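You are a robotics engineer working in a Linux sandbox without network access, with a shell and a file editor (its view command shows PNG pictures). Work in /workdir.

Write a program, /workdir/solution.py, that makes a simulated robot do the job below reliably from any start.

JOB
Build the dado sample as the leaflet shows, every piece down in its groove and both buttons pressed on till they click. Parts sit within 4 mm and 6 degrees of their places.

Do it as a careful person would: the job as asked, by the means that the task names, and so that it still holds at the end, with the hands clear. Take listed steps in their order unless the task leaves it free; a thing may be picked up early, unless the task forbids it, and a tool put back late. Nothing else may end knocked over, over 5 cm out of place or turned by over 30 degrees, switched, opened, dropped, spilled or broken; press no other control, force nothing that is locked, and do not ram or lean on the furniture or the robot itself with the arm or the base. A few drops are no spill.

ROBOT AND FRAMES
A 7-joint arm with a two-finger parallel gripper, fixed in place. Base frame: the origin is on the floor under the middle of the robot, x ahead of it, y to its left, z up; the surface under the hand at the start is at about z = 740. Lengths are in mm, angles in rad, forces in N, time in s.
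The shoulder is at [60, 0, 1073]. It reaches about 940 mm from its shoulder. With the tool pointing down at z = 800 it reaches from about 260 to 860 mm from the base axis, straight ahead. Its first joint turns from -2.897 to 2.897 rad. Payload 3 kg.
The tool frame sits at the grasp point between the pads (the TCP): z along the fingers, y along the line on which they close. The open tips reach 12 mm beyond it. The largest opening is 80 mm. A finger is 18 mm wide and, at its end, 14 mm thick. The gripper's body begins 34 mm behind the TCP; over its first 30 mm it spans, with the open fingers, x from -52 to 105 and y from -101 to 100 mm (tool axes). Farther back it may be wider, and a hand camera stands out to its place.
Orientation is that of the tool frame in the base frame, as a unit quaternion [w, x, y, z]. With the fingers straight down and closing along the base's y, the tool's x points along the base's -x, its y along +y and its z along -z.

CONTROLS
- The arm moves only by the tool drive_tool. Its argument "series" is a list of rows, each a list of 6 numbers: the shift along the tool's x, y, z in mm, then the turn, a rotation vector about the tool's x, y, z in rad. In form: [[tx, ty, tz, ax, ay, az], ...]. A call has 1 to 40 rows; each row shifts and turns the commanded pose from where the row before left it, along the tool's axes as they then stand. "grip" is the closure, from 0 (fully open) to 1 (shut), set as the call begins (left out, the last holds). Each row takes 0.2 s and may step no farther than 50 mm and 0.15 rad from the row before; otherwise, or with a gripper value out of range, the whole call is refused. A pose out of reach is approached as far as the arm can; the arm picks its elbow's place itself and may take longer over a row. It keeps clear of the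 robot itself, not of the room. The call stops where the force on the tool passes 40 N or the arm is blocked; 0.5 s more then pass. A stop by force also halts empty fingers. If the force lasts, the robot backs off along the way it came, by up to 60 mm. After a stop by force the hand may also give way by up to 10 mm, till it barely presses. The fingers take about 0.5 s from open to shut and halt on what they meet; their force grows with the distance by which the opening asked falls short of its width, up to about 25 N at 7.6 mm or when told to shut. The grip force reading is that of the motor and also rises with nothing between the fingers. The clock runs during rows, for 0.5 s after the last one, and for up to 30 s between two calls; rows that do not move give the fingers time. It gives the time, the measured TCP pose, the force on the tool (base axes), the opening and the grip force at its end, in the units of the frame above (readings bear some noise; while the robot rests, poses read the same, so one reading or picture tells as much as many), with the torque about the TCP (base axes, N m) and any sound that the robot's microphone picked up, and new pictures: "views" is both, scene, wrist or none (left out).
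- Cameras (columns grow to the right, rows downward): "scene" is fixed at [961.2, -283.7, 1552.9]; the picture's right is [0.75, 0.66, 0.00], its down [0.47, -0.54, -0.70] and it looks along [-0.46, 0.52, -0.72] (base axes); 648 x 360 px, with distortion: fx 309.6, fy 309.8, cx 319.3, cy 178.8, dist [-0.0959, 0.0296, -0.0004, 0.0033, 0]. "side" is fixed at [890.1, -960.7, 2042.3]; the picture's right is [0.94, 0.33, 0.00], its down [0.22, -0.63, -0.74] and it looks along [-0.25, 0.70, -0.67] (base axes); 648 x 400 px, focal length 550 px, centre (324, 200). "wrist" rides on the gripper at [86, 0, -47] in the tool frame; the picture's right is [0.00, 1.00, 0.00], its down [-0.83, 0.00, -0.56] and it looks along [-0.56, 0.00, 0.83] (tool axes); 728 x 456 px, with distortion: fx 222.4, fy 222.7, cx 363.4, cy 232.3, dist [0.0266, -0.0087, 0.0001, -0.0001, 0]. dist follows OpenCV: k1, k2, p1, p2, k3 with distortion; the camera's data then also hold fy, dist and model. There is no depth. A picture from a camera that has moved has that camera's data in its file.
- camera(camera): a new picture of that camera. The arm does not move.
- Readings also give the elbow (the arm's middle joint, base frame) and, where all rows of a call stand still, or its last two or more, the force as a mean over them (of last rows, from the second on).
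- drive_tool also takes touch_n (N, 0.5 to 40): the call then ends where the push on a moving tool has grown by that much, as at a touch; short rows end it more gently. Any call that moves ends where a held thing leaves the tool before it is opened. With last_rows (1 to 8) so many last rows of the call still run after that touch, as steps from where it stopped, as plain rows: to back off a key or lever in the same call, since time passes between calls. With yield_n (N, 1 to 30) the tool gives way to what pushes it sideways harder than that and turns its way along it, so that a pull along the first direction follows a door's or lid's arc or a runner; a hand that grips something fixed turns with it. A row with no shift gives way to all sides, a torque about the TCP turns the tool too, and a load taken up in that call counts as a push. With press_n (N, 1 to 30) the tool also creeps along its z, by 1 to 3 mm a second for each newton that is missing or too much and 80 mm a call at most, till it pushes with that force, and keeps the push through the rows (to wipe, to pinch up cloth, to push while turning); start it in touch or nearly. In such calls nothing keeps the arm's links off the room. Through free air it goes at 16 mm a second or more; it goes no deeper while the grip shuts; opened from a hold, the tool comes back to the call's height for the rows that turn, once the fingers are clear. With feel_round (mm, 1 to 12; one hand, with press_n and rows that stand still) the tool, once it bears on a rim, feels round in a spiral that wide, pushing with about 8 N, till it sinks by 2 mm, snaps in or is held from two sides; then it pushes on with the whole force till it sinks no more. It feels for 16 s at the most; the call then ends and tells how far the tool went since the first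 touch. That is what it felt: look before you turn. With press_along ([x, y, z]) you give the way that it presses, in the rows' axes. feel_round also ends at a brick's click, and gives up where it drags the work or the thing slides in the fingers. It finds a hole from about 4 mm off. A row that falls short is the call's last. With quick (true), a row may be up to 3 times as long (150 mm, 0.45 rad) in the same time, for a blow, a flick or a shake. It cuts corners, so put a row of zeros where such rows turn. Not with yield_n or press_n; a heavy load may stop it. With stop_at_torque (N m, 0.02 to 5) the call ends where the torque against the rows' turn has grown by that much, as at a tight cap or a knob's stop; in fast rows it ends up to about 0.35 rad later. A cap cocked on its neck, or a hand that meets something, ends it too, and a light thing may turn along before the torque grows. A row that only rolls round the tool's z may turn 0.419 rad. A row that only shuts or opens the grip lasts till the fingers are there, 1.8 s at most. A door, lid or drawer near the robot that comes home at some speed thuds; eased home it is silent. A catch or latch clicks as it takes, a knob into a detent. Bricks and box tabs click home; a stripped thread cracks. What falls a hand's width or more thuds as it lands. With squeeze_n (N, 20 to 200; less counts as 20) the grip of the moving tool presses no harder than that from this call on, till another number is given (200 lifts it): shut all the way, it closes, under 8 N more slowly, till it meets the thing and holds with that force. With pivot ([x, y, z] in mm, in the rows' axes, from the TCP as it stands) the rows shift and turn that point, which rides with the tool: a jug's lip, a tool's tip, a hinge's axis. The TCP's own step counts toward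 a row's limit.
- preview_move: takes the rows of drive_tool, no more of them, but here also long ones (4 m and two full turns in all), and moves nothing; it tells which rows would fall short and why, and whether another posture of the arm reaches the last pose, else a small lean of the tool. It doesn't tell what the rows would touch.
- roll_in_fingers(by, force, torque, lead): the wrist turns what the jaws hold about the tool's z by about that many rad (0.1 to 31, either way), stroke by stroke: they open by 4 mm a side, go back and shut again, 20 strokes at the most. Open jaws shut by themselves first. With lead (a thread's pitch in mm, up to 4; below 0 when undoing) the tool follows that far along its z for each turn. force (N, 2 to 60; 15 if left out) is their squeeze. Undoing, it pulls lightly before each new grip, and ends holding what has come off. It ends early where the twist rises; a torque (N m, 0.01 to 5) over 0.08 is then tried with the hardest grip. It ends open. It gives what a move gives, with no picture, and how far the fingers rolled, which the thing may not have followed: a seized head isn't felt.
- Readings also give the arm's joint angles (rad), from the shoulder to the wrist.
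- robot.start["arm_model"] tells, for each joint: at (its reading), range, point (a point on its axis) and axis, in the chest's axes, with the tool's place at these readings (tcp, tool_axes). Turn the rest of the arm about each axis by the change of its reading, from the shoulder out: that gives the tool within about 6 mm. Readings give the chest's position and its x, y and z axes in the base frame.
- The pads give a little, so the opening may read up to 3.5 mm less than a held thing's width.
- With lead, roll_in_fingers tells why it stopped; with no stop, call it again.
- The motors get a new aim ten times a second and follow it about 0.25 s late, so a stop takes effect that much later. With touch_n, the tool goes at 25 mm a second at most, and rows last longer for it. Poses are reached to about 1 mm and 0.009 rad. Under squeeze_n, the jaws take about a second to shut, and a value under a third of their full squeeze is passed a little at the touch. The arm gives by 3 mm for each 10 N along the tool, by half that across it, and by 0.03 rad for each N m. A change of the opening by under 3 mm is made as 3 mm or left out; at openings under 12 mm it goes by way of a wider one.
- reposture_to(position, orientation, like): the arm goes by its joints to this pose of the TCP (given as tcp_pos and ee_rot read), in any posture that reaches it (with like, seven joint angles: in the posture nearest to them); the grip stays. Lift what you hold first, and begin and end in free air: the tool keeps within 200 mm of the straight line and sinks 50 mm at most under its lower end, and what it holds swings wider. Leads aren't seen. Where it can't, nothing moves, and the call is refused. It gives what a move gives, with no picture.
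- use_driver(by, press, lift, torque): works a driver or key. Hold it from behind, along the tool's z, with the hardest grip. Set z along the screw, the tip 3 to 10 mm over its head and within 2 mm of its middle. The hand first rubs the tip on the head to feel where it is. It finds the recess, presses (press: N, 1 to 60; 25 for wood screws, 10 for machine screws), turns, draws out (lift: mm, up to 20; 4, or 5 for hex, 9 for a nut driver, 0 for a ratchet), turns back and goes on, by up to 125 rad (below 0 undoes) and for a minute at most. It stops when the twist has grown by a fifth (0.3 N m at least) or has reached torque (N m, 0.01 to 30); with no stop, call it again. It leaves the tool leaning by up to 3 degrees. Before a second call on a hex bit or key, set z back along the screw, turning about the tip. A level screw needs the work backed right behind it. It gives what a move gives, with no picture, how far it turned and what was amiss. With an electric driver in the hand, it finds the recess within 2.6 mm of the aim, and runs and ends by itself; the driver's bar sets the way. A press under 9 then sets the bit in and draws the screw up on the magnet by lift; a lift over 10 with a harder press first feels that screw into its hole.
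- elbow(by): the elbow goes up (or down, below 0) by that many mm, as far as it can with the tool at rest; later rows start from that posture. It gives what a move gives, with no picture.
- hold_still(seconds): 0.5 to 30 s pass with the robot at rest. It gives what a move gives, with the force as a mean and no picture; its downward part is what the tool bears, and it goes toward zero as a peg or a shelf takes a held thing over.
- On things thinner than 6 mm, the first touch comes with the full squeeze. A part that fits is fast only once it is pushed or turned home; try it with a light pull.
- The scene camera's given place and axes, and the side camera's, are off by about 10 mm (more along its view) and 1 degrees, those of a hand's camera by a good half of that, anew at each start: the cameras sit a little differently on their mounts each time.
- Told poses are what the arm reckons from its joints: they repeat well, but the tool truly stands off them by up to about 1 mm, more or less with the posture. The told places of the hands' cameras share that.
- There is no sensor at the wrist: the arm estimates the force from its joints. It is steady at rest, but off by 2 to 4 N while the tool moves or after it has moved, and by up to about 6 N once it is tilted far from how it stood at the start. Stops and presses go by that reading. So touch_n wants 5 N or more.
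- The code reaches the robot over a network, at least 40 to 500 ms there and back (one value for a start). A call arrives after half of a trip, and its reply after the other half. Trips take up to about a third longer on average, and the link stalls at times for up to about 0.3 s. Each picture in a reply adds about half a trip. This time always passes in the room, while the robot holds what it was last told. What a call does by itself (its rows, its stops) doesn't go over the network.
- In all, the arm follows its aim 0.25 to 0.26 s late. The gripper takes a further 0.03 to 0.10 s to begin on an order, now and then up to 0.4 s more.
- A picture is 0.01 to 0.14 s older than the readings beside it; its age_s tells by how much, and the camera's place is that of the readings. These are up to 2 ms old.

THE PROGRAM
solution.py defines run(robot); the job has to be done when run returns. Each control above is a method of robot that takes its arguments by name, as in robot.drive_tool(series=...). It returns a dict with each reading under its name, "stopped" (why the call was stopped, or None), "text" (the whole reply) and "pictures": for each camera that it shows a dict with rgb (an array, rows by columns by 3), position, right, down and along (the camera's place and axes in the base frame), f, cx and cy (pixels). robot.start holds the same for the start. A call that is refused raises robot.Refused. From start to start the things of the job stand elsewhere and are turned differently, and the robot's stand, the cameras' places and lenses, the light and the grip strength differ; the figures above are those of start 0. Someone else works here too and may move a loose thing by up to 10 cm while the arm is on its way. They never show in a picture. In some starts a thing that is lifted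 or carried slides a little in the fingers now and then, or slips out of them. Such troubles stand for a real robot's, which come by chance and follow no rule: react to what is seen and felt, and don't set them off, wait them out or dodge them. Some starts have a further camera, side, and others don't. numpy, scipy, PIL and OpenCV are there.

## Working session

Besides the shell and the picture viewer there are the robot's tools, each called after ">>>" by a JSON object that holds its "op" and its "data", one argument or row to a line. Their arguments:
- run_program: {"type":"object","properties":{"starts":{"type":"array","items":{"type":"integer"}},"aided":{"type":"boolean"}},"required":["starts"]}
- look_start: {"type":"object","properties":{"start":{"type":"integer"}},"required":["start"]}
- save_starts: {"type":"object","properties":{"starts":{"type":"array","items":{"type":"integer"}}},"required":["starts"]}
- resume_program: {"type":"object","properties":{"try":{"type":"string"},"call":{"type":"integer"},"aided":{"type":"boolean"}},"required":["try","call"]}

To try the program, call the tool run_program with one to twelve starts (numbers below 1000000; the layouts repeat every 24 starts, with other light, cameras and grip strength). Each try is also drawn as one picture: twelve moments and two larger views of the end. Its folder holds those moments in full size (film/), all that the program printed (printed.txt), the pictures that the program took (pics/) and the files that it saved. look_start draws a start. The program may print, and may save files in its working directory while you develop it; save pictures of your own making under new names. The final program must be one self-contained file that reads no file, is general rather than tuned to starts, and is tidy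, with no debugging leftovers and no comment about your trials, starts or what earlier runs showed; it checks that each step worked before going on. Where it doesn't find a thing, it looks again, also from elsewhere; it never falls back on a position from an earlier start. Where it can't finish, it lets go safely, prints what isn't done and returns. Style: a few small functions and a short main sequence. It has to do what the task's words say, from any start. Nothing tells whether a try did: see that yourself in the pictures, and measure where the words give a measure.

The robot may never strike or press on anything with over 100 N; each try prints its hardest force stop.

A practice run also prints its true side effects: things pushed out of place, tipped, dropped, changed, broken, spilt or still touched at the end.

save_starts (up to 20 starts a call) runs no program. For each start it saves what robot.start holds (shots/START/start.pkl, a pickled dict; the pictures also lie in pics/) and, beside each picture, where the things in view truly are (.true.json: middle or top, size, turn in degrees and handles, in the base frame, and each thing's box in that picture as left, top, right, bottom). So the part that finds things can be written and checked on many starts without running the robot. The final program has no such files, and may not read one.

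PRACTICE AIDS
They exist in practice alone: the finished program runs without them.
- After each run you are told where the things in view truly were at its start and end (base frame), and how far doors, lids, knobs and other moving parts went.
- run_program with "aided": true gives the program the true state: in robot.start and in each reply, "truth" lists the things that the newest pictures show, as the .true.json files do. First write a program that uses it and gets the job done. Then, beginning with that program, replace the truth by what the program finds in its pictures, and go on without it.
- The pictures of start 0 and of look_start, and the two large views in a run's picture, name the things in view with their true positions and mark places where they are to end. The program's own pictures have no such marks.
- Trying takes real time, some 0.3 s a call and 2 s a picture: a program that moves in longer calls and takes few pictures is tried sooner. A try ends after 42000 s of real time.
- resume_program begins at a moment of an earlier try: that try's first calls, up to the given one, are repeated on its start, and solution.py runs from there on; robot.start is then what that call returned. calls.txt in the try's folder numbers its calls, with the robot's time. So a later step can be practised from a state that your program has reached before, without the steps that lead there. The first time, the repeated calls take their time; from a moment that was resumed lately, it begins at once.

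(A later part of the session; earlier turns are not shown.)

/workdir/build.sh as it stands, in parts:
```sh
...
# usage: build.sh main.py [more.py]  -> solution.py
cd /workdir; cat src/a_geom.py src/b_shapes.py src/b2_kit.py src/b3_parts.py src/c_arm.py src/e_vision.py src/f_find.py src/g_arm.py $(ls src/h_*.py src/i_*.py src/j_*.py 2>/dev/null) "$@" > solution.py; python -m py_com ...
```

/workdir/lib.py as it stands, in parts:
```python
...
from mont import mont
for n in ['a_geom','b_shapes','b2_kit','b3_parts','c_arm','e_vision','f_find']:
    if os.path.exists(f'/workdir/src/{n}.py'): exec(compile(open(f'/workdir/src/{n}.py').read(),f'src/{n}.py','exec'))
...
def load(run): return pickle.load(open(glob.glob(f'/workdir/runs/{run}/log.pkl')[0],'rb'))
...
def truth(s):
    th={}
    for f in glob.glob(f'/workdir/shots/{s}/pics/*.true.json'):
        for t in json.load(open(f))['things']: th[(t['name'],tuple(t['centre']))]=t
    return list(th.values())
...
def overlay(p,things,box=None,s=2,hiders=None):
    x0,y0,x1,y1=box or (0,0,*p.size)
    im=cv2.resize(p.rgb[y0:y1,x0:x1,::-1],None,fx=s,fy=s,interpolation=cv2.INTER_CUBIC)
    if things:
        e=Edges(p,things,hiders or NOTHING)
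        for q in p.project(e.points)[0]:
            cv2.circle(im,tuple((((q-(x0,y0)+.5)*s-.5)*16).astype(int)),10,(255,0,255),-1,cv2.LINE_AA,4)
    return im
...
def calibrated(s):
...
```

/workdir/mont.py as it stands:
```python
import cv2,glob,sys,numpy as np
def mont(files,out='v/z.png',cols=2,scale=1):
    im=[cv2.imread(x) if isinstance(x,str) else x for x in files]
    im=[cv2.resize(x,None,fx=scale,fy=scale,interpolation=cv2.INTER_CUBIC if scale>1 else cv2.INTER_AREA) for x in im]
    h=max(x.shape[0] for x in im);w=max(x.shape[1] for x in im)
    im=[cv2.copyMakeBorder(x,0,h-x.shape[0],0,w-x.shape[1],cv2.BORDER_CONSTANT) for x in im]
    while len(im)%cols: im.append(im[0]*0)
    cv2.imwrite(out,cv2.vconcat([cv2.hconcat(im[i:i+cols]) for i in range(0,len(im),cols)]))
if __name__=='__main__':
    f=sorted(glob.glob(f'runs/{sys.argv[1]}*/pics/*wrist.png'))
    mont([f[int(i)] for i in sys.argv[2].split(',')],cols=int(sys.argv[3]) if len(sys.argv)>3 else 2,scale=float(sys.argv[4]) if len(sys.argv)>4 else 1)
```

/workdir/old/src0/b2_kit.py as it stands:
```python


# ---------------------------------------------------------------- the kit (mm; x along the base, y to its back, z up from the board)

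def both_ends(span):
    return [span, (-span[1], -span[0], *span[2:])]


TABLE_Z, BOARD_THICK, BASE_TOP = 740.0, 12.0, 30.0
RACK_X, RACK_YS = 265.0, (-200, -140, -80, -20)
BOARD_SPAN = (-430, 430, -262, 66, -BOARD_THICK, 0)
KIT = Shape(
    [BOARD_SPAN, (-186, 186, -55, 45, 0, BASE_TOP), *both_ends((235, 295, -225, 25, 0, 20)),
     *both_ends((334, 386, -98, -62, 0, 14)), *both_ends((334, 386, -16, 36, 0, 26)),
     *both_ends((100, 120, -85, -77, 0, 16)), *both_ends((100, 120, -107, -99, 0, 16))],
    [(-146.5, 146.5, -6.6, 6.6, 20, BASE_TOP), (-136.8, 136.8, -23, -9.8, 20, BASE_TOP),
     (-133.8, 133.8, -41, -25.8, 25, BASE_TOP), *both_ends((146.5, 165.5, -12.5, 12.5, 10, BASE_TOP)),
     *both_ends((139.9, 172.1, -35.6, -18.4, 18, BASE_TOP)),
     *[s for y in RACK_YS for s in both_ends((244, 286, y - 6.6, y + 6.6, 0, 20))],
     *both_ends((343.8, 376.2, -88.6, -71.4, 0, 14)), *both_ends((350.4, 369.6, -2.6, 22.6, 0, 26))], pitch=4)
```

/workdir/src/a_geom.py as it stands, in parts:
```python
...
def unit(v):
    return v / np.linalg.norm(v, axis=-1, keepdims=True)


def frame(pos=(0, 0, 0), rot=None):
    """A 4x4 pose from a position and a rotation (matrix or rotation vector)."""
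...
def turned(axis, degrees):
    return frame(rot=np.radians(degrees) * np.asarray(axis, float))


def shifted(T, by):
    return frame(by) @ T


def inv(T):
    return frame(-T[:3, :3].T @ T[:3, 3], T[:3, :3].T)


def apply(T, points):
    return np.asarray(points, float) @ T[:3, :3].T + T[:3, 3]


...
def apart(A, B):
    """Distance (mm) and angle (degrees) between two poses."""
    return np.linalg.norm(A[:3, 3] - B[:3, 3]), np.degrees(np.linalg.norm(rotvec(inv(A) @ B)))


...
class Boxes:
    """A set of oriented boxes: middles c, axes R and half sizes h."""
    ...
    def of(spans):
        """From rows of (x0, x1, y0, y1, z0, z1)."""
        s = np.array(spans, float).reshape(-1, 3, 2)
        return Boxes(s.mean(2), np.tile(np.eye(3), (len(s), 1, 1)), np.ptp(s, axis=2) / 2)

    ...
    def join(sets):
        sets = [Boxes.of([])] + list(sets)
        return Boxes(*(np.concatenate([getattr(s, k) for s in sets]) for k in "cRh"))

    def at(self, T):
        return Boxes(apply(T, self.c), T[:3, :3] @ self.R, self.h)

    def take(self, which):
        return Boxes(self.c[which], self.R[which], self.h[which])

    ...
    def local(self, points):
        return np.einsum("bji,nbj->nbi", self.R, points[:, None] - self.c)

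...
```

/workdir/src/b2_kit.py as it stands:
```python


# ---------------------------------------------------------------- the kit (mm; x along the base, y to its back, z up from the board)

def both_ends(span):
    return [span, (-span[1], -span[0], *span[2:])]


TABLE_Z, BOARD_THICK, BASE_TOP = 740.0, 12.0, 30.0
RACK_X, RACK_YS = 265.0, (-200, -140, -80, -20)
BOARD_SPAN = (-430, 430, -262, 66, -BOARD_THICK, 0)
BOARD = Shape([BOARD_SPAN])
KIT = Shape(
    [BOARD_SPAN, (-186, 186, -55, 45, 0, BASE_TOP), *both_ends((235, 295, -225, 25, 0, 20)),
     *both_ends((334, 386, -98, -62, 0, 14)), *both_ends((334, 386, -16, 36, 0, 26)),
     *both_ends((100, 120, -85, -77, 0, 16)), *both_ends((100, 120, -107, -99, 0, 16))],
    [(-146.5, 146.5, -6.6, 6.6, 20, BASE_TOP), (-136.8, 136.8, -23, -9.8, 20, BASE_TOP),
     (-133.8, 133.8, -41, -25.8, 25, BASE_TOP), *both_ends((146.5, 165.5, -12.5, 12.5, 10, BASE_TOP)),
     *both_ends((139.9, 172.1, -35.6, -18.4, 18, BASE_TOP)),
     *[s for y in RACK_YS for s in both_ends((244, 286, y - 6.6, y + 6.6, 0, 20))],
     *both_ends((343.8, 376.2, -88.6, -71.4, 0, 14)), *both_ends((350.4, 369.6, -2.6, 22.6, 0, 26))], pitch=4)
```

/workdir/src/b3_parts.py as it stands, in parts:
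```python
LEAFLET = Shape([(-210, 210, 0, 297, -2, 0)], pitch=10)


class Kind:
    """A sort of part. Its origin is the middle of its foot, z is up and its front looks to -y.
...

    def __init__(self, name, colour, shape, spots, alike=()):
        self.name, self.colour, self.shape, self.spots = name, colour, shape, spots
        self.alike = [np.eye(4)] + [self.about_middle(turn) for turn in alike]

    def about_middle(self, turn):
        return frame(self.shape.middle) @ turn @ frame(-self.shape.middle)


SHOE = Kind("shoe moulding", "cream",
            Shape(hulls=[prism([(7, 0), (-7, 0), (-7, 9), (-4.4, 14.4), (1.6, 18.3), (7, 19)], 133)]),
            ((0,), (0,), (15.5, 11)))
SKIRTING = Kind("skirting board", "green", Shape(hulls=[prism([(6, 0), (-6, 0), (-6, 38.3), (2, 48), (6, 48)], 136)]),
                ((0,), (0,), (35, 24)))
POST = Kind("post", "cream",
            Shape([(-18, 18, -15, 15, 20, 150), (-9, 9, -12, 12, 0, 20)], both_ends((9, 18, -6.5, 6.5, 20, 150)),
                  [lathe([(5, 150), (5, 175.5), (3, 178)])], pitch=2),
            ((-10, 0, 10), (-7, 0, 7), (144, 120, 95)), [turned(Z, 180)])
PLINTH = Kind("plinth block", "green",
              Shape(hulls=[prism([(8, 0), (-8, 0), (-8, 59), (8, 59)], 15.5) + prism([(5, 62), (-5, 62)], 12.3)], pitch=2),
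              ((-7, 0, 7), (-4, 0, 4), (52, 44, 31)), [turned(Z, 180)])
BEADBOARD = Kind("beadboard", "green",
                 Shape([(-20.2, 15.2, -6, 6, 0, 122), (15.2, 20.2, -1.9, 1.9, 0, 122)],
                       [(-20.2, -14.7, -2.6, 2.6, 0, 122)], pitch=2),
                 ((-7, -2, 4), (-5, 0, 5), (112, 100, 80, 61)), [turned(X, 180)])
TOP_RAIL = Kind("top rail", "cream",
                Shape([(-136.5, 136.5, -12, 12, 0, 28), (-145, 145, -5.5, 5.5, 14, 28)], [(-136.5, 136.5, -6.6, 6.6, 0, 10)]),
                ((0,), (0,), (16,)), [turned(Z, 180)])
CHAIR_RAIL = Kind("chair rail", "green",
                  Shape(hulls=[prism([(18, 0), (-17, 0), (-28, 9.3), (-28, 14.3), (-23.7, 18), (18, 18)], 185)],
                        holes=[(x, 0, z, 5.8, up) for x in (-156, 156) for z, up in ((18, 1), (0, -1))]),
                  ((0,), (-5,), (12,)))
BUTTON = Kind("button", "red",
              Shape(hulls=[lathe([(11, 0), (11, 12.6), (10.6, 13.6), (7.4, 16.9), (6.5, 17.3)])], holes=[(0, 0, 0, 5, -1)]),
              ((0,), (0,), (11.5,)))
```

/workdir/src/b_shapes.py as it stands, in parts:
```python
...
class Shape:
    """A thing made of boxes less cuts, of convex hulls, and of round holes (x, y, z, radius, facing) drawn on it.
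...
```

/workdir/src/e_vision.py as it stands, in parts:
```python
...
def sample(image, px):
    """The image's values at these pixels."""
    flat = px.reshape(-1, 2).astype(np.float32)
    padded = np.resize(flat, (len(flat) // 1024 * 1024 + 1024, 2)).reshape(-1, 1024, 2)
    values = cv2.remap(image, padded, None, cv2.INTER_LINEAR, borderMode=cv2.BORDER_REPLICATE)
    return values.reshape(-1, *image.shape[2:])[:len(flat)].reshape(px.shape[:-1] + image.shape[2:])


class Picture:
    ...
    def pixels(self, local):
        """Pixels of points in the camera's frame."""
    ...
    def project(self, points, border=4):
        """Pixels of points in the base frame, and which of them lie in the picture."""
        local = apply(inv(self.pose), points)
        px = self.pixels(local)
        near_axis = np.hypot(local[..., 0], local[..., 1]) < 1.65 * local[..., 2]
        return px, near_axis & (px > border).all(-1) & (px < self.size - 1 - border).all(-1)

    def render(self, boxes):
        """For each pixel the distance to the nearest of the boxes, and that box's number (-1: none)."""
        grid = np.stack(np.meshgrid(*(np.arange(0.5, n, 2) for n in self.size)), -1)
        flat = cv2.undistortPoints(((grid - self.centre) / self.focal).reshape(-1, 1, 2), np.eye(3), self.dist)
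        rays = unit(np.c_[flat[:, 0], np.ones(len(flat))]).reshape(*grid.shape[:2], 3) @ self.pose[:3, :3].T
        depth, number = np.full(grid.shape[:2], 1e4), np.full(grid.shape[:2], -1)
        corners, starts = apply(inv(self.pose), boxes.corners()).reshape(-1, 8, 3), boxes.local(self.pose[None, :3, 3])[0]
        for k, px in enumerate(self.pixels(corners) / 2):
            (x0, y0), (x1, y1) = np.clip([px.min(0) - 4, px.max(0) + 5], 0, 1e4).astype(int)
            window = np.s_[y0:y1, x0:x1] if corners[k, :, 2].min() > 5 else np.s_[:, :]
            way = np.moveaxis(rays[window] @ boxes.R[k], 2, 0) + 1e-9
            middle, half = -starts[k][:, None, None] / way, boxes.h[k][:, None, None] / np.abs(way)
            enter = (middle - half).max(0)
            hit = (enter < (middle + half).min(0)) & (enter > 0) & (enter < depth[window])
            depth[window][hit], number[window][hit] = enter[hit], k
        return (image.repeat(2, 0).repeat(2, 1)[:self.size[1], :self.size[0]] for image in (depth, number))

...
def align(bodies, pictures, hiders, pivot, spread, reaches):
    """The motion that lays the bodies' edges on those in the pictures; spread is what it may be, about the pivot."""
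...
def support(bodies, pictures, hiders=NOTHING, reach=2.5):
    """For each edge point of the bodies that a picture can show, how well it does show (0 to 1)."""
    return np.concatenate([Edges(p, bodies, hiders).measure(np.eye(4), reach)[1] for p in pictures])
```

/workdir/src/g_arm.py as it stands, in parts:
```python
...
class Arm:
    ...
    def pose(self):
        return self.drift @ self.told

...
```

View /workdir/v/z.png

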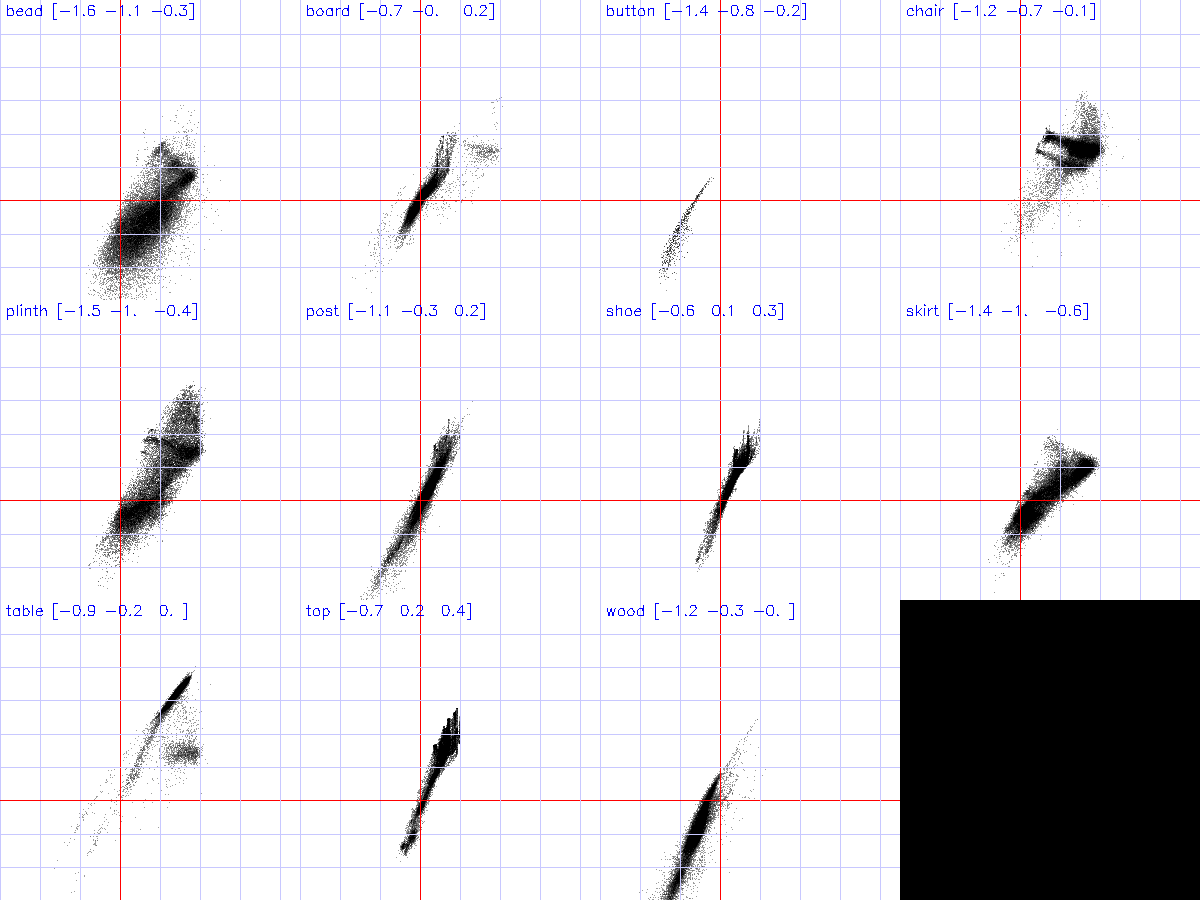

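```bash
cd /workdir && cat > src/h_bench.py <<'EOF'


# ---------------------------------------------------------------- what is on the table

class Part:
    def __init__(self, kind, pose=None):
        self.kind, self.pose, self.seated = kind, pose, False

    @property
    def body(self):
        return self.kind.shape, self.pose

    @property
    def middle(self):
        return apply(self.pose, self.kind.shape.middle)


class Bench:
    """The kit, the leaflet and the parts, as far as they have been found."""

    def __init__(self, kit, board_colour):
        self.kit, self.board_colour, self.parts = kit, board_colour, []

    def solids(self, but=None):
        """Colours and boxes of all that is known."""
        fixed = [("blue", TABLE), ("board", BOARD.solid), ("wood", KIT.solid.take(KIT.solid.c[:, 2] > 0))]
        return [(colour, boxes.at(self.kit)) for colour, boxes in fixed] + [
            (p.kind.colour, p.kind.shape.bulk.at(p.pose)) for p in self.parts if p is not but and p.pose is not None]

    def boxes(self, but=None):
        return Boxes.join(boxes for _, boxes in self.solids(but))

    def ground(self, points, but=None):
        """The height of what lies under each point."""
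        boxes = self.boxes(but)
        start = boxes.local(points * (1, 1, 0) + 2000 * Z)
        way = 1e-9 - boxes.R[:, 2]
        enter, leave = (-start / way - boxes.h / np.abs(way)).max(2), (-start / way + boxes.h / np.abs(way)).min(2)
        return np.where(enter < leave, 2000 - enter, TABLE_Z).max(1)


def ramp(value, zero, one):
    return np.clip((value - zero) / (one - zero), 0, 1)


def colour_classes(picture, board_colour):
    """How much each pixel looks like each colour, judged against the board's so that the light drops out."""
    r, g, b = np.moveaxis(np.log((picture.smooth + 8) / (board_colour + 8)).astype(np.float32), 2, 0)
    cool, light = b - r, (r + g + b) / 3
    green = g - r - cool / 3
    blue = ramp(cool, 0.4, 0.5) * ramp(green, 0.2, 0.14)
    pale = ramp(np.abs(green), 0.09, 0.05) * (1 - blue) * ramp(light, -1.4, -1.0)
    return {"blue": blue, "board": pale, "cream": pale, "white": pale * ramp(cool, 0.1, 0.25) * ramp(light, -0.6, -0.3),
            "green": np.maximum(ramp(green, 0.04, 0.1) * ramp(light, 0.1, -0.2) * (1 - blue),
                                ramp(green, -0.03, 0.04) * ramp(light, -0.8, -1.1)),
            "red": ramp(green, -0.05, -0.1) * ramp(light, -0.2, -0.5)}


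def edge_field(picture):
    """Edge strength with the doubled angle of the edge's normal, spread over a few pixels."""
    dx, dy = (cv2.Sobel(picture.smooth, cv2.CV_32F, *order) / 8 for order in ((1, 0), (0, 1)))
    field = np.dstack([(dx * dx - dy * dy).sum(2), (2 * dx * dy).sum(2)])
    faint = (0.05 * picture.smooth.mean(2) + 3) ** 2
    return cv2.GaussianBlur(field / (np.linalg.norm(field, axis=2) + faint)[..., None], (0, 0), 1.5)


class Clues:
    """What some pictures say for and against a part standing somewhere, beside all that is known."""

    def __init__(self, bench, part, pictures):
        self.shape, self.views, colour = part.kind.shape, [], part.kind.colour
        solids = bench.solids(part)
        for picture in pictures:
            depth, number = picture.render(Boxes.join([boxes for _, boxes in solids] + [picture.blockers]))
            classes = colour_classes(picture, bench.board_colour)
            masks = (colour, "board") if colour == "cream" else (colour,)
            alike = np.array([name in masks for name, boxes in solids for _ in boxes.c] + [True] * (len(picture.blockers.c) + 1))
            merit = np.where(alike[number], 0.3 + 0.5 * classes["white"] * (colour == "cream"), 1)
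            self.views.append((picture, depth, (classes[colour] * (1 + merit) - 1).astype(np.float32), edge_field(picture)))
        rng = np.random.default_rng(0)
        inside = rng.uniform(self.shape.low, self.shape.high, (2000, 3))
        self.inside = inside[self.shape.bulk.depth(inside) < -0.5][:32]
        self.rim = rng.permutation(len(self.shape.points))[:80]

    @staticmethod
    def _in_sight(picture, depth, points):
        px, seen = picture.project(points)
        column, row = np.moveaxis(px.astype(int) * seen[..., None], -1, 0)
        return px, seen & (np.linalg.norm(points - picture.pose[:3, 3], axis=-1) < depth[row, column] + 3)

    def colour(self, points):
        """From -1 (the wrong colour in all pictures) to 1 for each point."""
        total, count = 0, 0.2 * len(self.views)
        for picture, depth, merit, _ in self.views:
            px, seen = self._in_sight(picture, depth, points)
            total, count = total + seen * sample(merit, px), count + 0.8 * seen
        return total / count

    def score(self, R, middles, few=None):
        """How well the part would fit with these turns and middles: by a few points' colour, or by colour and edges."""
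        def placed(points):
            return (points - self.shape.middle) @ R.transpose(0, 2, 1) + middles[:, None]
        score = self.colour(placed(self.inside[:few])).mean(1)
        if few:
            return score
        points, ahead = (placed(self.shape.points[self.rim] + k * self.shape.ways[self.rim]) for k in (0, 1))
        total, count = 0, 0.2 * len(self.views)
        for picture, depth, _, field in self.views:
            px, seen = self._in_sight(picture, depth, points)
            u, v = np.moveaxis(unit(picture.project(ahead)[0] - px + 1e-9), 2, 0)
            total += (seen * (sample(field, px) * np.stack([v * v - u * u, -2 * u * v], 2)).sum(2)).mean(1)
            count += 0.8 * seen.mean(1)
        return score + 3 * total / count


def candidates(bench, part, clues, spots, rng):
    """The likeliest poses of a part that rests over one of the spots, by breeding random ones."""
    shape = part.kind.shape
    ground, faces, middles = bench.ground(spots, part), [], []
    for face in part.kind.faces:
        height = np.abs(face[2]) @ (shape.high - shape.middle)
        middles.append(np.c_[spots[:, :2], ground + height])
        faces += [face] * len(spots)
    middles = np.concatenate(middles)
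    odds = np.exp(5 * clues.colour(middles))
    drawn = rng.choice(len(middles), 40000, p=odds / odds.sum())
    R = Rotation.from_rotvec(np.outer(rng.uniform(0, 2 * np.pi, len(drawn)), Z)).as_matrix() @ np.array(faces)[drawn]
    middles = middles[drawn]
    best = np.argsort(-clues.score(R, middles, few=6))[:2500]
    R, middles = R[best], middles[best]
    score = clues.score(R, middles)
    size = shape.high - shape.middle
    lever = np.sqrt((size ** 2).sum() - size ** 2)
    for keep, step in ((200, 5), (100, 4), (60, 3), (40, 2), (30, 1.5), (20, 1)):
        parents = np.repeat(fittest(middles, score, keep), 8)
        turn = Rotation.from_rotvec(rng.normal(0, step, (len(parents), 3)) / lever).as_matrix()
        young = R[parents] @ turn, middles[parents] + rng.normal(0, step, (len(parents), 3)) * (1, 1, 0.5)
        R, middles = np.concatenate([R, young[0]]), np.concatenate([middles, young[1]])
        score = np.r_[score, clues.score(*young)]
    return [(score[k], frame(middles[k], R[k]) @ frame(-shape.middle)) for k in fittest(middles, score, 3, 1)]


def fittest(middles, score, count, crowd=8):
    """The best, but no more than a crowd of them close together."""
    chosen = []
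    for k in np.argsort(-score):
        if (np.abs(middles[chosen] - middles[k]).max(1) < 15).sum() < crowd:
            chosen.append(k)
        if len(chosen) == count:
            break
    return chosen
EOF
python - <<'EOF'
s=open('src/b2_kit.py').read()
s=s.replace('BOARD = Shape','TABLE = Boxes.of([(-750, 750, -330, 520, -BOARD_THICK - 40, -BOARD_THICK)])\nBOARD = Shape')
open('src/b2_kit.py','w').write(s)
s=open('src/b3_parts.py').read()
s=s.replace('''        self.alike = [np.eye(4)] + [self.about_middle(turn) for turn in alike]
''','''        self.alike = [np.eye(4)] + [self.about_middle(turn) for turn in alike]
        ups = [turned(X, angle) for angle in (0, 90, 180, 270)] + [turned(Y, 90), turned(Y, 270)]
        self.faces = [up[:3, :3] for up in ups if np.abs(up[2, :3]) @ (shape.high - shape.low) < 200]
''')
open('src/b3_parts.py','w').write(s)
s=open('lib.py').read()
s=s.replace("'f_find']","'f_find','g_arm','h_bench','i_plan']")
open('lib.py','w').write(s)
EOF
cat > t7.py <<'EOF'
from lib import *
NAME={POST:'fluted post',PLINTH:'plinth block',SHOE:'shoe moulding',TOP_RAIL:'grooved top rail',CHAIR_RAIL:'chair rail',SKIRTING:'skirting board',BUTTON:'x'}
def setup(s):
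    P,m,K=calibrated(s)
    g=apply(K,np.stack(np.meshgrid(np.arange(-420,421,20),np.arange(-250,61,20),[0]),-1).reshape(-1,3))
    c=np.concatenate([sample(p.smooth,px[ok]) for p in P for px,ok in [p.project(g)]])
    b=Bench(K,np.median(c[c.sum(1)>np.median(c.sum(1))],0))
    b.parts=[Part(BEADBOARD,K@frame((x,y,0))) for x in(-265,265) for y in RACK_YS]
    return P,K,b
if __name__=='__main__':
  for s in map(int,sys.argv[1:]):
    P,K,b=setup(s);rng=np.random.default_rng(0);t0=time.time()
    spots=apply(K,np.stack(np.meshgrid(np.arange(-640,641,6),np.arange(-330,261,6),[0]),-1).reshape(-1,3))
    print('==',s,end=' ')
    for k in (SKIRTING,CHAIR_RAIL,TOP_RAIL,SHOE,POST,POST,PLINTH,PLINTH,BUTTON,BUTTON):
        p=Part(k);C=candidates(b,p,Clues(b,p,P),spots,rng);p.pose=C[0][1];b.parts.append(p)
        e=min([np.linalg.norm(p.middle-t['centre']) for t in truth(s) if t['name']==NAME[k]],default=-1)
        print(k.name[:3],'%.0f'%e if e>=0 else apply(inv(K),p.middle).round(),'%.1f/%.1f'%(C[0][0],C[1][0]),end=' | ')
    print(round(time.time()-t0),flush=True)
EOF
export OMP_NUM_THREADS=1; (python t7.py 0 4 6 10 > /tmp/a.txt &  python t7.py 11 13 17 18 > /tmp/b.txt; wait); cat /tmp/a.txt /tmp/b.txt
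```

```text
== 0 ski 161 2.3/2.2 | cha 5 1.7/1.6 | top 11 1.9/1.7 | sho 357 2.0/2.0 | pos 125 1.5/1.5 | pos 90 1.5/1.5 | pli 1 1.8/1.4 | pli 1 1.4/1.1 | but [ 421. -188.    9.] 1.2/1.1 | but [-184. -108.    8.] 1.1/0.3 | 27
== 4 ski 162 2.2/2.1 | cha 10 1.6/1.3 | top 609 1.7/1.7 | sho 424 2.0/2.0 | pos 292 1.7/1.6 | pos 305 1.5/1.5 | pli 3 1.4/1.4 | pli 2 1.3/1.0 | but [ 420. -191.    8.] 1.3/1.2 | but [-318. -246.    9.] 1.3/0.7 | 27
== 6 ski 201 2.0/2.0 | cha 8 1.6/1.4 | top 409 1.8/1.8 | sho 424 1.7/1.6 | pos 355 1.6/1.6 | pos 359 1.6/1.6 | pli 2 2.0/1.4 | pli 4 1.5/1.2 | but [ 260. -284.   -3.] 1.3/1.0 | but [-202. -108.    8.] 1.1/0.7 | 27
== 10 ski 189 2.2/2.1 | cha 9 1.8/1.5 | top 426 1.8/1.8 | sho 143 2.3/2.2 | pos 215 1.7/1.6 | pos 164 1.6/1.6 | pli 2 1.9/1.4 | pli 370 1.4/1.4 | but [ 186. -263.    4.] 1.1/1.1 | == 11 ski 197 2.1/2.1 | cha 16 1.4/1.3 | top 190 2.0/2.0 | sho 451 2.2/2.1 | pos 2 1.9/1.8 | pos 338 1.8/1.8 | pli 3 1.8/1.7 | pli 2 1.8/1.2 | but [308.  92.  -3.] 1.0/0.9 | but [-282. -296.   -1.] 0.9/0.4 | 28
== 13 ski 3 2.1/2.1 | cha 7 2.1/1.8 | top 403 1.8/1.7 | sho 163 1.7/1.5 | pos 323 1.7/1.6 | pos 331 1.6/1.5 | pli 5 1.8/1.8 | pli 2 1.8/1.3 | but [ 470. -138.   -0.] 1.1/1.0 | but [-333.  -33.    9.] 1.0/0.8 | 26
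== 17 ski 162 2.2/2.1 | cha 11 1.6/1.4 | top 167 1.9/1.9 | sho 141 2.1/2.0 | pos 12 1.9/1.8 | pos 244 1.8/1.8 | pli 2 1.8/1.8 | pli 1 1.8/1.3 | but [-330.   62.    9.] 1.0/1.0 | Traceback (most recent call last):
  File "/workdir/t7.py", line 18, in <module>
    print(k.name[:3],'%.0f'%e if e>=0 else apply(inv(K),p.middle).round(),'%.1f/%.1f'%(C[0][0],C[1][0]),end=' | ')
                                                                                               ~^^^
IndexError: list index out of range
Traceback (most recent call last):
  File "/workdir/t7.py", line 18, in <module>
    print(k.name[:3],'%.0f'%e if e>=0 else apply(inv(K),p.middle).round(),'%.1f/%.1f'%(C[0][0],C[1][0]),end=' | ')
                                                                                               ~^^^
IndexError: list index out of range
```

```bash
cd /workdir && python - <<'EOF'
s=open('src/b2_kit.py').read()
s=s.replace('TABLE = Boxes.of([(-750, 750, -330, 520, -BOARD_THICK - 40, -BOARD_THICK)])\n','')
open('src/b2_kit.py','w').write(s)
s=open('src/b3_parts.py').read()
s=s.replace("LEAFLET = Shape([(-210, 210, 0, 297, -2, 0)], pitch=10)\n","")
s=s.replace('''    def __init__(self, name, colour, shape, spots, alike=()):''','''    def __init__(self, name, colour, shape, spots, alike=(), ups=None):''')
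s=s.replace("        ups = [turned(X, angle)","        ups = ups or [turned(X, angle)").replace("shape.low) < 200]","shape.low) < 250]")
s+='''LEAFLET = Kind("leaflet", "white", Shape([(-210, 210, 0, 297, -2, 0)], pitch=10), (), ups=[turned(X, 52)])
'''
open('src/b3_parts.py','w').write(s)
s=open('src/e_vision.py').read()
s=s.replace('''and that box's number (-1: none)."""''','''and the number of the face hit: three to a box."""''')
s=s.replace("depth[window][hit], number[window][hit] = enter[hit], k","depth[window][hit], number[window][hit] = enter[hit], 3 * k + (middle - half).argmax(0)[hit]")
open('src/e_vision.py','w').write(s)
s=open('src/h_bench.py').read()
s=s.replace('''    def __init__(self, kit, board_colour):
        self.kit, self.board_colour, self.parts = kit, board_colour, []
''','''    def __init__(self, kit, pictures):
        self.kit, self.parts = kit, []
        board = apply(kit, lattice(BOARD_SPAN[:4], 20).reshape(-1, 3))
        colours = np.concatenate([sample(p.smooth, px[seen]) for p in pictures for px, seen in [p.project(board)]])
        self.board_colour = np.median(colours[colours.sum(1) > np.median(colours.sum(1))], 0)
        grid = lattice((-900, 900, -600, 800), 4) - BOARD_THICK * Z
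        blue = ndimage.label(ndimage.binary_opening(self.share_of("blue", apply(kit, grid), pictures) > 0.6, iterations=2))[0]
        top = grid[blue == np.bincount(blue[blue > 0]).argmax()]
        self.table_span = np.percentile(top[:, :2], (0.2, 99.8), axis=0).T.ravel()

    def share_of(self, colour, points, pictures):
        """The share of the pictures in which each point has this colour."""
        total, count = 0, 0.1
        for picture in pictures:
            px, seen = picture.project(points)
            total = total + seen * sample(colour_classes(picture, self.board_colour)[colour], px)
            count = count + seen
        return total / count
''')
s=s.replace('''        fixed = [("blue", TABLE), ("board"''','''        table = Boxes.of([(*self.table_span, -BOARD_THICK - 40, -BOARD_THICK)])
        fixed = [("blue", table), ("board"''')
s=s.replace('''class Part:''','''def lattice(span, pitch):
    """A level grid of points over (x0, x1, y0, y1)."""
    x, y = np.meshgrid(np.arange(span[0], span[1], pitch), np.arange(span[2], span[3], pitch))
    return np.stack([x, y, 0.0 * x], -1)


class Part:''')
s=s.replace('''            merit = np.where(alike[number], 0.3 + 0.5 * classes["white"] * (colour == "cream"), 1)
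            self.views.append((picture, depth, (classes[colour] * (1 + merit) - 1).astype(np.float32), edge_field(picture)))''','''            merit = np.where(alike[number // 3], 0.3 + 0.5 * classes["white"] * (colour == "cream"), 1)
            plain = ndimage.maximum_filter(number, 4) == ndimage.minimum_filter(number, 4)
            self.views.append((picture, depth, (classes[colour] * (1 + merit) - 1).astype(np.float32), edge_field(picture, plain)))''')
s=s.replace('''def edge_field(picture):
    """Edge strength with the doubled angle of the edge's normal, spread over a few pixels."""''','''def edge_field(picture, mask):
    """Edge strength with the doubled angle of the edge's normal within a mask, spread over a few pixels."""''')
s=s.replace("field / (np.linalg.norm(field, axis=2) + faint)[..., None]","field * (mask / (np.linalg.norm(field, axis=2) + faint))[..., None]")
s=s.replace('''        return total / count

    def score''','''        return np.where(count > 0.2 * len(self.views), total / count, -1)

    def score''')
s=s.replace('''        points, ahead = (placed(self.shape.points[self.rim] + k * self.shape.ways[self.rim]) for k in (0, 1))
''','''        points, ahead = (placed(self.shape.points[self.rim] + k * self.shape.ways[self.rim]) for k in (0, 1))
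        faces = [normals[self.rim] @ R.transpose(0, 2, 1) for normals in (self.shape.face_a, self.shape.face_b)]
''')
s=s.replace('''            u, v = np.moveaxis(unit''','''            seen &= np.maximum(*(np.einsum("pni,pni->pn", face, picture.pose[:3, 3] - points) for face in faces)) > 0
            u, v = np.moveaxis(unit''')
s=s.replace("        total, count = 0, 0.2 * len(self.views)\n        for picture, depth, _, field","        total, count = 0, 0.12 * len(self.views)\n        for picture, depth, _, field")
open('src/h_bench.py','w').write(s)
EOF
cat > t7.py <<'EOF'
from lib import *
NAME={POST:'fluted post',PLINTH:'plinth block',SHOE:'shoe moulding',TOP_RAIL:'grooved top rail',CHAIR_RAIL:'chair rail',SKIRTING:'skirting board',BUTTON:'x',LEAFLET:'x'}
def setup(s):
    P,m,K=calibrated(s)
    b=Bench(K,P)
    b.parts=[Part(BEADBOARD,K@frame((x,y,0))) for x in(-265,265) for y in RACK_YS]
    return P,K,b
if __name__=='__main__':
  for s in map(int,sys.argv[1:]):
    P,K,b=setup(s);rng=np.random.default_rng(0);t0=time.time()
    spots=apply(K,lattice(b.table_span,6).reshape(-1,3))
    print('==',s,b.table_span,end=' ')
    for k in (LEAFLET,CHAIR_RAIL,SKIRTING,TOP_RAIL,SHOE,POST,POST,PLINTH,PLINTH,BUTTON,BUTTON):
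        p=Part(k);C=candidates(b,p,Clues(b,p,P),spots,rng);p.pose=C[0][1];b.parts.append(p)
        e=min([np.linalg.norm(p.middle-t['centre']) for t in truth(s) if t['name']==NAME[k]],default=-1)
        print(k.name[:3],'%.0f'%e if 0<=e<20 else apply(inv(K),p.middle).round(),'%.1f/%.1f'%(C[0][0],C[-1][0]),end=' | ')
    print(round(time.time()-t0),flush=True)
EOF
export OMP_NUM_THREADS=1; (python t7.py 0 4 6 10 > /tmp/a.txt &  python t7.py 11 13 17 18 > /tmp/b.txt; wait); cat /tmp/a.txt /tmp/b.txt
```

```text
== 0 [-608.  608. -320.  504.] lea [-287.  245.  102.] 1.2/0.9 | cha 2 2.6/2.0 | ski 2 1.8/1.5 | top 13 1.9/1.8 | sho [-319.  197.   83.] 1.6/1.6 | pos [-356.  146.   30.] 1.5/1.4 | pos 9 1.7/1.3 | pli 2 1.9/1.2 | pli 2 1.7/1.2 | but [-181. -107.   10.] 1.1/0.7 | but [ 421. -187.    9.] 1.1/0.6 | 33
== 4 [-604.  604. -320.  496.] lea [-258.  209.  103.] 0.7/0.7 | cha 1 2.6/2.0 | ski 2 1.7/1.4 | top 3 1.9/1.7 | sho 4 2.0/1.9 | pos 14 1.7/1.6 | pos [-338.  154.   46.] 1.6/1.5 | pli 3 1.6/1.0 | pli 2 1.5/1.0 | but [-317. -247.    9.] 1.3/0.9 | but [ 419. -190.    8.] 1.2/0.7 | 32
== 6 [ -80.  604. -320.  500.] lea [-88. 167.  97.] 0.2/0.2 | cha 5 2.0/1.5 | ski 2 1.9/1.4 | top 14 2.0/1.9 | sho [  30. -129.   13.] 1.7/1.5 | pos [368. 434.  10.] 1.3/1.2 | pos [314. 370.   3.] 1.1/1.1 | pli 3 1.7/0.6 | pli [  47. -294.   18.] 0.6/0.5 | but [ 261. -285.   -4.] 1.4/0.6 | but [291. 442.  -1.] 0.6/0.4 | 28
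== 10 [-112.  604. -320.  500.] lea [-105.  160.   99.] 0.3/0.2 | cha 5 2.2/1.8 | ski 2 2.1/1.5 | top [-9. 14. 41.] 1.3/1.2 | sho [354. 447.  -5.] 1.5/1.4 | pos [331. 373.   5.] 1.2/1.1 | pos [  22. -129.   11.] 1.7/1.5 | pli 1 1.7/0.8 | pli [  11. -278.   17.] 0.8/0.8 | but [ 185. -261.    7.] 1.1/0.5 | but [302. 428.  13.] 0.6/0.4 | 28
== 11 [-116.  608.   80.  504.] lea [-122.  294.  111.] 0.3/0.2 | cha [608. 428.  12.] 0.1/0.0 | ski [594. 415.  43.] 0.1/0.1 | top [380. 447.   2.] 1.5/1.4 | sho [339. 364.   1.] 1.0/0.9 | pos 20 1.0/0.9 | pos [419. 386.  43.] 1.0/1.0 | pli 3 2.0/1.0 | pli [606. 368.  58.] 0.2/0.2 | but [307.  91.  -2.] 1.0/0.4 | but [303. 424.  12.] 0.5/0.3 | 25
== 13 [-608.    393.56 -320.    424.  ] lea [-326.  177.  108.] 0.9/0.8 | cha 5 2.2/1.9 | ski 2 2.0/1.5 | top 3 1.9/1.7 | sho 5 2.2/1.8 | pos [-410.  111.   41.] 1.8/1.6 | pos [-402.  143.   94.] 1.7/1.6 | pli 2 2.0/0.8 | pli [-263.  127.   47.] 1.1/0.6 | but [-333.  -32.   10.] 1.0/0.4 | but [155.   7.  21.] 0.4/0.3 | 31
== 17 [-312.  604. -320.  404.] lea [-299.  177.  106.] 0.9/0.7 | cha 3 2.4/1.9 | ski 1 2.1/1.5 | top [-245.  109.   27.] 1.7/1.6 | sho [-224.  141.   70.] 1.7/1.6 | pos 3 2.0/1.6 | pos [-281.  141.  104.] 1.4/1.4 | pli 1 1.9/0.8 | pli [-119. -238.   25.] 0.6/0.6 | but [127.  96.  -1.] 1.1/0.1 | but [471. 391.  -2.] 0.2/0.2 | 29
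== 18 [-604.  608. -324.  504.] lea [-281.  171.  102.] 1.1/1.0 | cha 3 2.4/2.0 | ski 1 2.0/1.5 | top [  29. -183.   14.] 1.8/1.6 | sho [-216.   97.   18.] 1.8/1.8 | pos 2 1.9/1.6 | pos [-364.  145.   90.] 1.7/1.6 | pli 3 2.1/1.3 | pli 4 1.8/1.0 | but [-420. -208.   10.] 1.2/0.7 | but [ 384. -251.   10.] 1.0/0.6 | 32
```

```bash
cd /workdir && python - <<'EOF'
s=open('src/h_bench.py').read()
a=s.index('        grid = lattice((-900');b=s.index('    def share_of')
s=s[:a]+'''        grid = lattice((-900, 900, -600, 800), 4) - BOARD_THICK * Z
        table = np.maximum(self.share_of("blue", apply(kit, grid), pictures), BOARD.solid.depth(
            grid.reshape(-1, 3)).reshape(grid.shape[:2]) < 1) - 0.3
        xs, ys = grid[0, :, 0], grid[:, 0, 1]
        along, across = (np.cumsum(v) for v in (table[np.abs(ys + 100) < 200].sum(0), table[:, np.abs(xs) < 550].sum(1)))
        self.table_span = xs[along.argmin()], xs[along.argmax()], ys[across.argmin()], ys[across.argmax()]

'''+s[b:]
s=s.replace('''        young = R[parents] @ turn, middles[parents] + rng.normal(0, step, (len(parents), 3)) * (1, 1, 0.5)
''','''        shift = R[parents] @ rng.normal(0, step * (0.6 + size / 90), (len(parents), 3))[..., None]
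        young = R[parents] @ turn, middles[parents] + shift[..., 0] * (1, 1, 0.6)
''')
s=s.replace("return [(score[k], frame(middles[k], R[k]) @ frame(-shape.middle)) for k in fittest(middles, score, 3, 1)]","return [frame(middles[k], R[k]) @ frame(-shape.middle) for k in fittest(middles, score, 4, 1)]")
s+='''

def levelled(bench, part, pose):
    """The nearest pose in which the part rests flat on what is under it, or None if that is far off."""
    shape = part.kind.shape
    up = max((face[2] for face in part.kind.faces), key=lambda up: up @ pose[2, :3])
    lean, middle = np.cross(pose[:3, :3] @ up, Z), apply(pose, shape.middle)
    flat = frame(middle, lean) @ frame(rot=pose[:3, :3]) @ frame(-shape.middle)
    corners = apply(flat, shape.corners)
    drop = corners[:, 2].min() - bench.ground(middle[None], part)[0]
    return shifted(flat, -drop * Z) if up @ pose[2, :3] > 0.97 and abs(drop) < 7 else None


def fitted(bench, part, pose, pictures, reaches):
    """How well the part's edges show once laid on those of the pictures, and its pose then: flat if that does as well."""
    shape, hiders = part.kind.shape, bench.boxes(part)

    def laid(pose, spread, reaches, bonus):
        pose = align([(shape, pose)], pictures, hiders, frame(apply(pose, shape.middle)), spread, reaches) @ pose
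        weights = support([(shape, pose)], pictures, hiders)
        return bonus * weights.sum() / (len(weights) + 30), pose
    fits = [laid(pose, (5, 5, 5, 0.1, 0.1, 0.1), reaches, 0.93)]
    for flat in (levelled(bench, part, pose), levelled(bench, part, fits[0][1])):
        if flat is not None:
            fits.append(laid(flat, (5, 5, 0.2, 2e-4, 2e-4, 0.1), reaches, 1.0))
    return max(fits, key=lambda fit: fit[0])


def ways_round(bench, part, pose, pictures):
    """The fits of the part turned each way in which it fills about the same room, the best first."""
    fits = [fitted(bench, part, pose @ flip, pictures, (4, 3, 2, 1.5)) for flip in part.kind.flips]
    return sorted(fits, key=lambda fit: -fit[0])
'''
open('src/h_bench.py','w').write(s)
s=open('src/b3_parts.py').read()
s=s.replace('''        self.alike = [np.eye(4)] + [self.about_middle(turn) for turn in alike]
''','''        self.alike = [np.eye(4)] + [self.about_middle(turn) for turn in alike]
        self.flips, size = [], shape.high - shape.low
        for R in Rotation.create_group("O").as_matrix():
            flip = self.about_middle(frame(rot=R))
            if np.abs(np.abs(R) @ size - size).max() < 6.5 and not any(self.same(flip, f) for f in self.flips):
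                self.flips.append(flip)
''')
s=s.replace('''    def about_middle(self, turn):''','''    def same(self, A, B, mm=3.0, degrees=10.0):
        """Whether two poses of such a part are as good as one."""
        A, B = (T @ frame(self.shape.middle) for T in (A, B))
        if self.round:
            return apart(A, B)[0] < mm and A[:3, 2] @ B[:3, 2] > np.cos(np.radians(degrees))
        return any(np.less(apart(A @ frame(rot=like[:3, :3]), B), (mm, degrees)).all() for like in self.alike)

    def about_middle(self, turn):''')
s=s.replace("        self.name, self.colour, self.shape, self.spots = name, colour, shape, spots\n","        self.name, self.colour, self.shape, self.spots, self.round = name, colour, shape, spots, name == \"button\"\n")
open('src/b3_parts.py','w').write(s)
EOF
cat > t7.py <<'EOF'
from lib import *
NAME={POST:'fluted post',PLINTH:'plinth block',SHOE:'shoe moulding',TOP_RAIL:'grooved top rail',CHAIR_RAIL:'chair rail',SKIRTING:'skirting board',BUTTON:'x',LEAFLET:'x'}
def setup(s):
    P,m,K=calibrated(s)
    b=Bench(K,P)
    b.parts=[Part(BEADBOARD,K@frame((x,y,0))) for x in(-265,265) for y in RACK_YS]
    return P,K,b
if __name__=='__main__':
  for s in map(int,sys.argv[1:]):
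    P,K,b=setup(s);rng=np.random.default_rng(0);t0=time.time()
    spots=apply(K,lattice(b.table_span,6).reshape(-1,3))
    print('==',s,np.array(b.table_span),end=' ')
    for k in (LEAFLET,CHAIR_RAIL,SKIRTING,TOP_RAIL,SHOE,POST,POST,PLINTH,PLINTH,BUTTON,BUTTON):
        p=Part(k);C=candidates(b,p,Clues(b,p,P),spots,rng)
        F=sorted([fitted(b,p,T,P,(16,12,8,5,3,2) if k is LEAFLET else (6,4,3,2)) for T in C],key=lambda f:-f[0])
        W=ways_round(b,p,F[0][1],P) if k is not LEAFLET else F
        p.pose=W[0][1];b.parts.append(p)
        e=min([np.linalg.norm(p.middle-t['centre']) for t in truth(s) if t['name']==NAME[k]],default=-1)
        print(k.name[:3],'%.0f'%e if 0<=e<20 else apply(inv(K),p.middle).round(),'%.0f/%.0f'%(100*W[0][0],100*W[1][0]),'' if p.pose[2,2]>.999 else 'T%.0f'%np.degrees(np.arccos(p.pose[2,2])),end='| ')
    print(round(time.time()-t0),flush=True)
    pickle.dump([(p.kind.name,p.pose) for p in b.parts],open(f'cache/parts{s}.pkl','wb'))
EOF
export OMP_NUM_THREADS=1; (python t7.py 0 4 6 10 > /tmp/a.txt &  python t7.py 11 13 17 18 > /tmp/b.txt; wait); cat /tmp/a.txt /tmp/b.txt
```

```text
== 0 [-612.  608. -324.  384.] lea [-281.  230.  119.] 43/14 T55| cha 1 58/47 | ski 1 54/42 | top 1 64/34 | sho 1 68/51 | pos [-380.  170.   94.] 15/13 T89| pos 1 61/42 | pli 0 58/58 | pli 1 59/58 | but [-183. -108.    9.] 68/47 | but [ 420. -188.    9.] 51/43 T21| 35
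== 4 [-608.  604. -324.  384.] lea [-254.  210.  122.] 57/11 T60| cha 2 63/50 | ski 1 53/40 | top [  68. -183.   14.] 38/23 | sho 2 59/46 | pos 5 38/37 T90| pos [-351.  159.   39.] 19/19 T90| pli 2 64/61 T179| pli 3 59/57 T179| but [-318. -246.    9.] 56/45 | but [ 420. -190.    9.] 67/49 | 37
== 6 [-612.  608. -328.  380.] lea [-292.  161.  100.] 54/44 T60| cha 3 40/36 T7| ski 3 49/40 | top 2 63/35 | sho [-331.  109.    3.] 61/58 T94| pos [-379.  121.   41.] 18/18 T94| pos [-382.  152.   98.] 17/17 T90| pli 2 62/55 T90| pli 2 58/57 T180| but [-201. -108.    9.] 64/47 | but [ 260. -284.   -3.] 66/45 | 35
== 10 [-612.  608. -328.  392.] lea [-331.  169.  112.] 22/18 T56| cha 6 37/36 T168| ski 2 47/38 | top [-279.  100.   33.] 21/21 T175| sho [-339.  145.   88.] 23/20 | pos 2 51/38 | pos [-400.  106.   66.] 16/15 T94| pli 1 62/56 T88| pli 1 57/52 T90| but [-191. -106.   10.] 52/49 T20| but [ 186. -263.    9.] 53/42 T10| 36
== 11 [-612.  608. -328.  392.] lea [-331.  186.  122.] 65/41 T60| cha 2 53/46 | ski 2 52/39 | top 6 47/29 | sho [-365.  166.   89.] 30/28 T92| pos 2 64/45 | pos 1 56/40 T90| pli 2 62/58 | pli 2 59/55 T180| but [308.  92.  -2.] 60/46 | but [156.   3.  25.] 37/35 T18| 35
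== 13 [-612.  604. -328.  384.] lea [-323.  185.  119.] 49/14 T57| cha 4 29/28 T23| ski 1 56/40 | top [  66. -184.   14.] 37/23 | sho [-253.  116.   17.] 34/29 T77| pos 1 59/43 | pos [-291.  150.   80.] 26/21 T77| pli 3 59/55 T179| pli 1 58/51 | but [-332.  -33.   10.] 57/46 T8| but [ 470. -139.   -2.] 62/51 T180| 36
== 17 [-612.  608. -328.  352.] lea [-296.  177.  115.] 22/17 T57| cha 1 54/44 | ski 1 46/41 | top [-284.  107.   29.] 20/19 T8| sho [-311.  151.   86.] 19/19 T3| pos 1 59/44 T90| pos [-383.  127.   56.] 18/14 T93| pli 2 51/49 T179| pli 1 51/48 T180| but [127.  96.  -0.] 49/46 T179| but [-331.   63.    9.] 54/48 | 36
== 18 [-612.  608. -328.  392.] lea [-278.  158.  103.] 51/51 T60| cha [ -24. -243.    9.] 39/30 | ski 1 53/39 | top [ -49. -184.   14.] 42/25 | sho [-325.  103.    2.] 63/60 T92| pos 1 64/46 | pos [-368.  138.   82.] 19/17 T74| pli 3 57/52 T179| pli 2 56/53 T180| but [-160.    3.   21.] 39/26 T90| but [-420. -208.   10.] 55/48 T19| 37
```

```bash
cd /workdir && cat > t8.py <<'EOF'
from t7 import *
ims=[]
for s in (11,4,6,10):
    P,K,b=setup(s);T=dict(pickle.load(open(f'cache/parts{s}.pkl','rb')))['leaflet']
    print(s,(inv(K)@T)[:3].ravel())
    ims.append(overlay(P[3],[(LEAFLET.shape,T)],(364,0,728,456),1))
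mont(ims,cols=4)
EOF
python t8.py
```

```text
11 [   0.99    0.05   -0.09 -339.28   -0.1     0.5    -0.86  111.4    -0.      0.87    0.5    -5.81]
4 [   1.      0.05   -0.08 -261.83   -0.1     0.49   -0.86  135.44   -0.      0.87    0.5    -6.11]
6 [   1.      0.02   -0.03 -294.98   -0.04    0.49   -0.87   86.61   -0.      0.87    0.5   -28.42]
10 [   1.     -0.06   -0.   -322.76    0.03    0.56   -0.83   85.26    0.05    0.83    0.56  -10.29]
```

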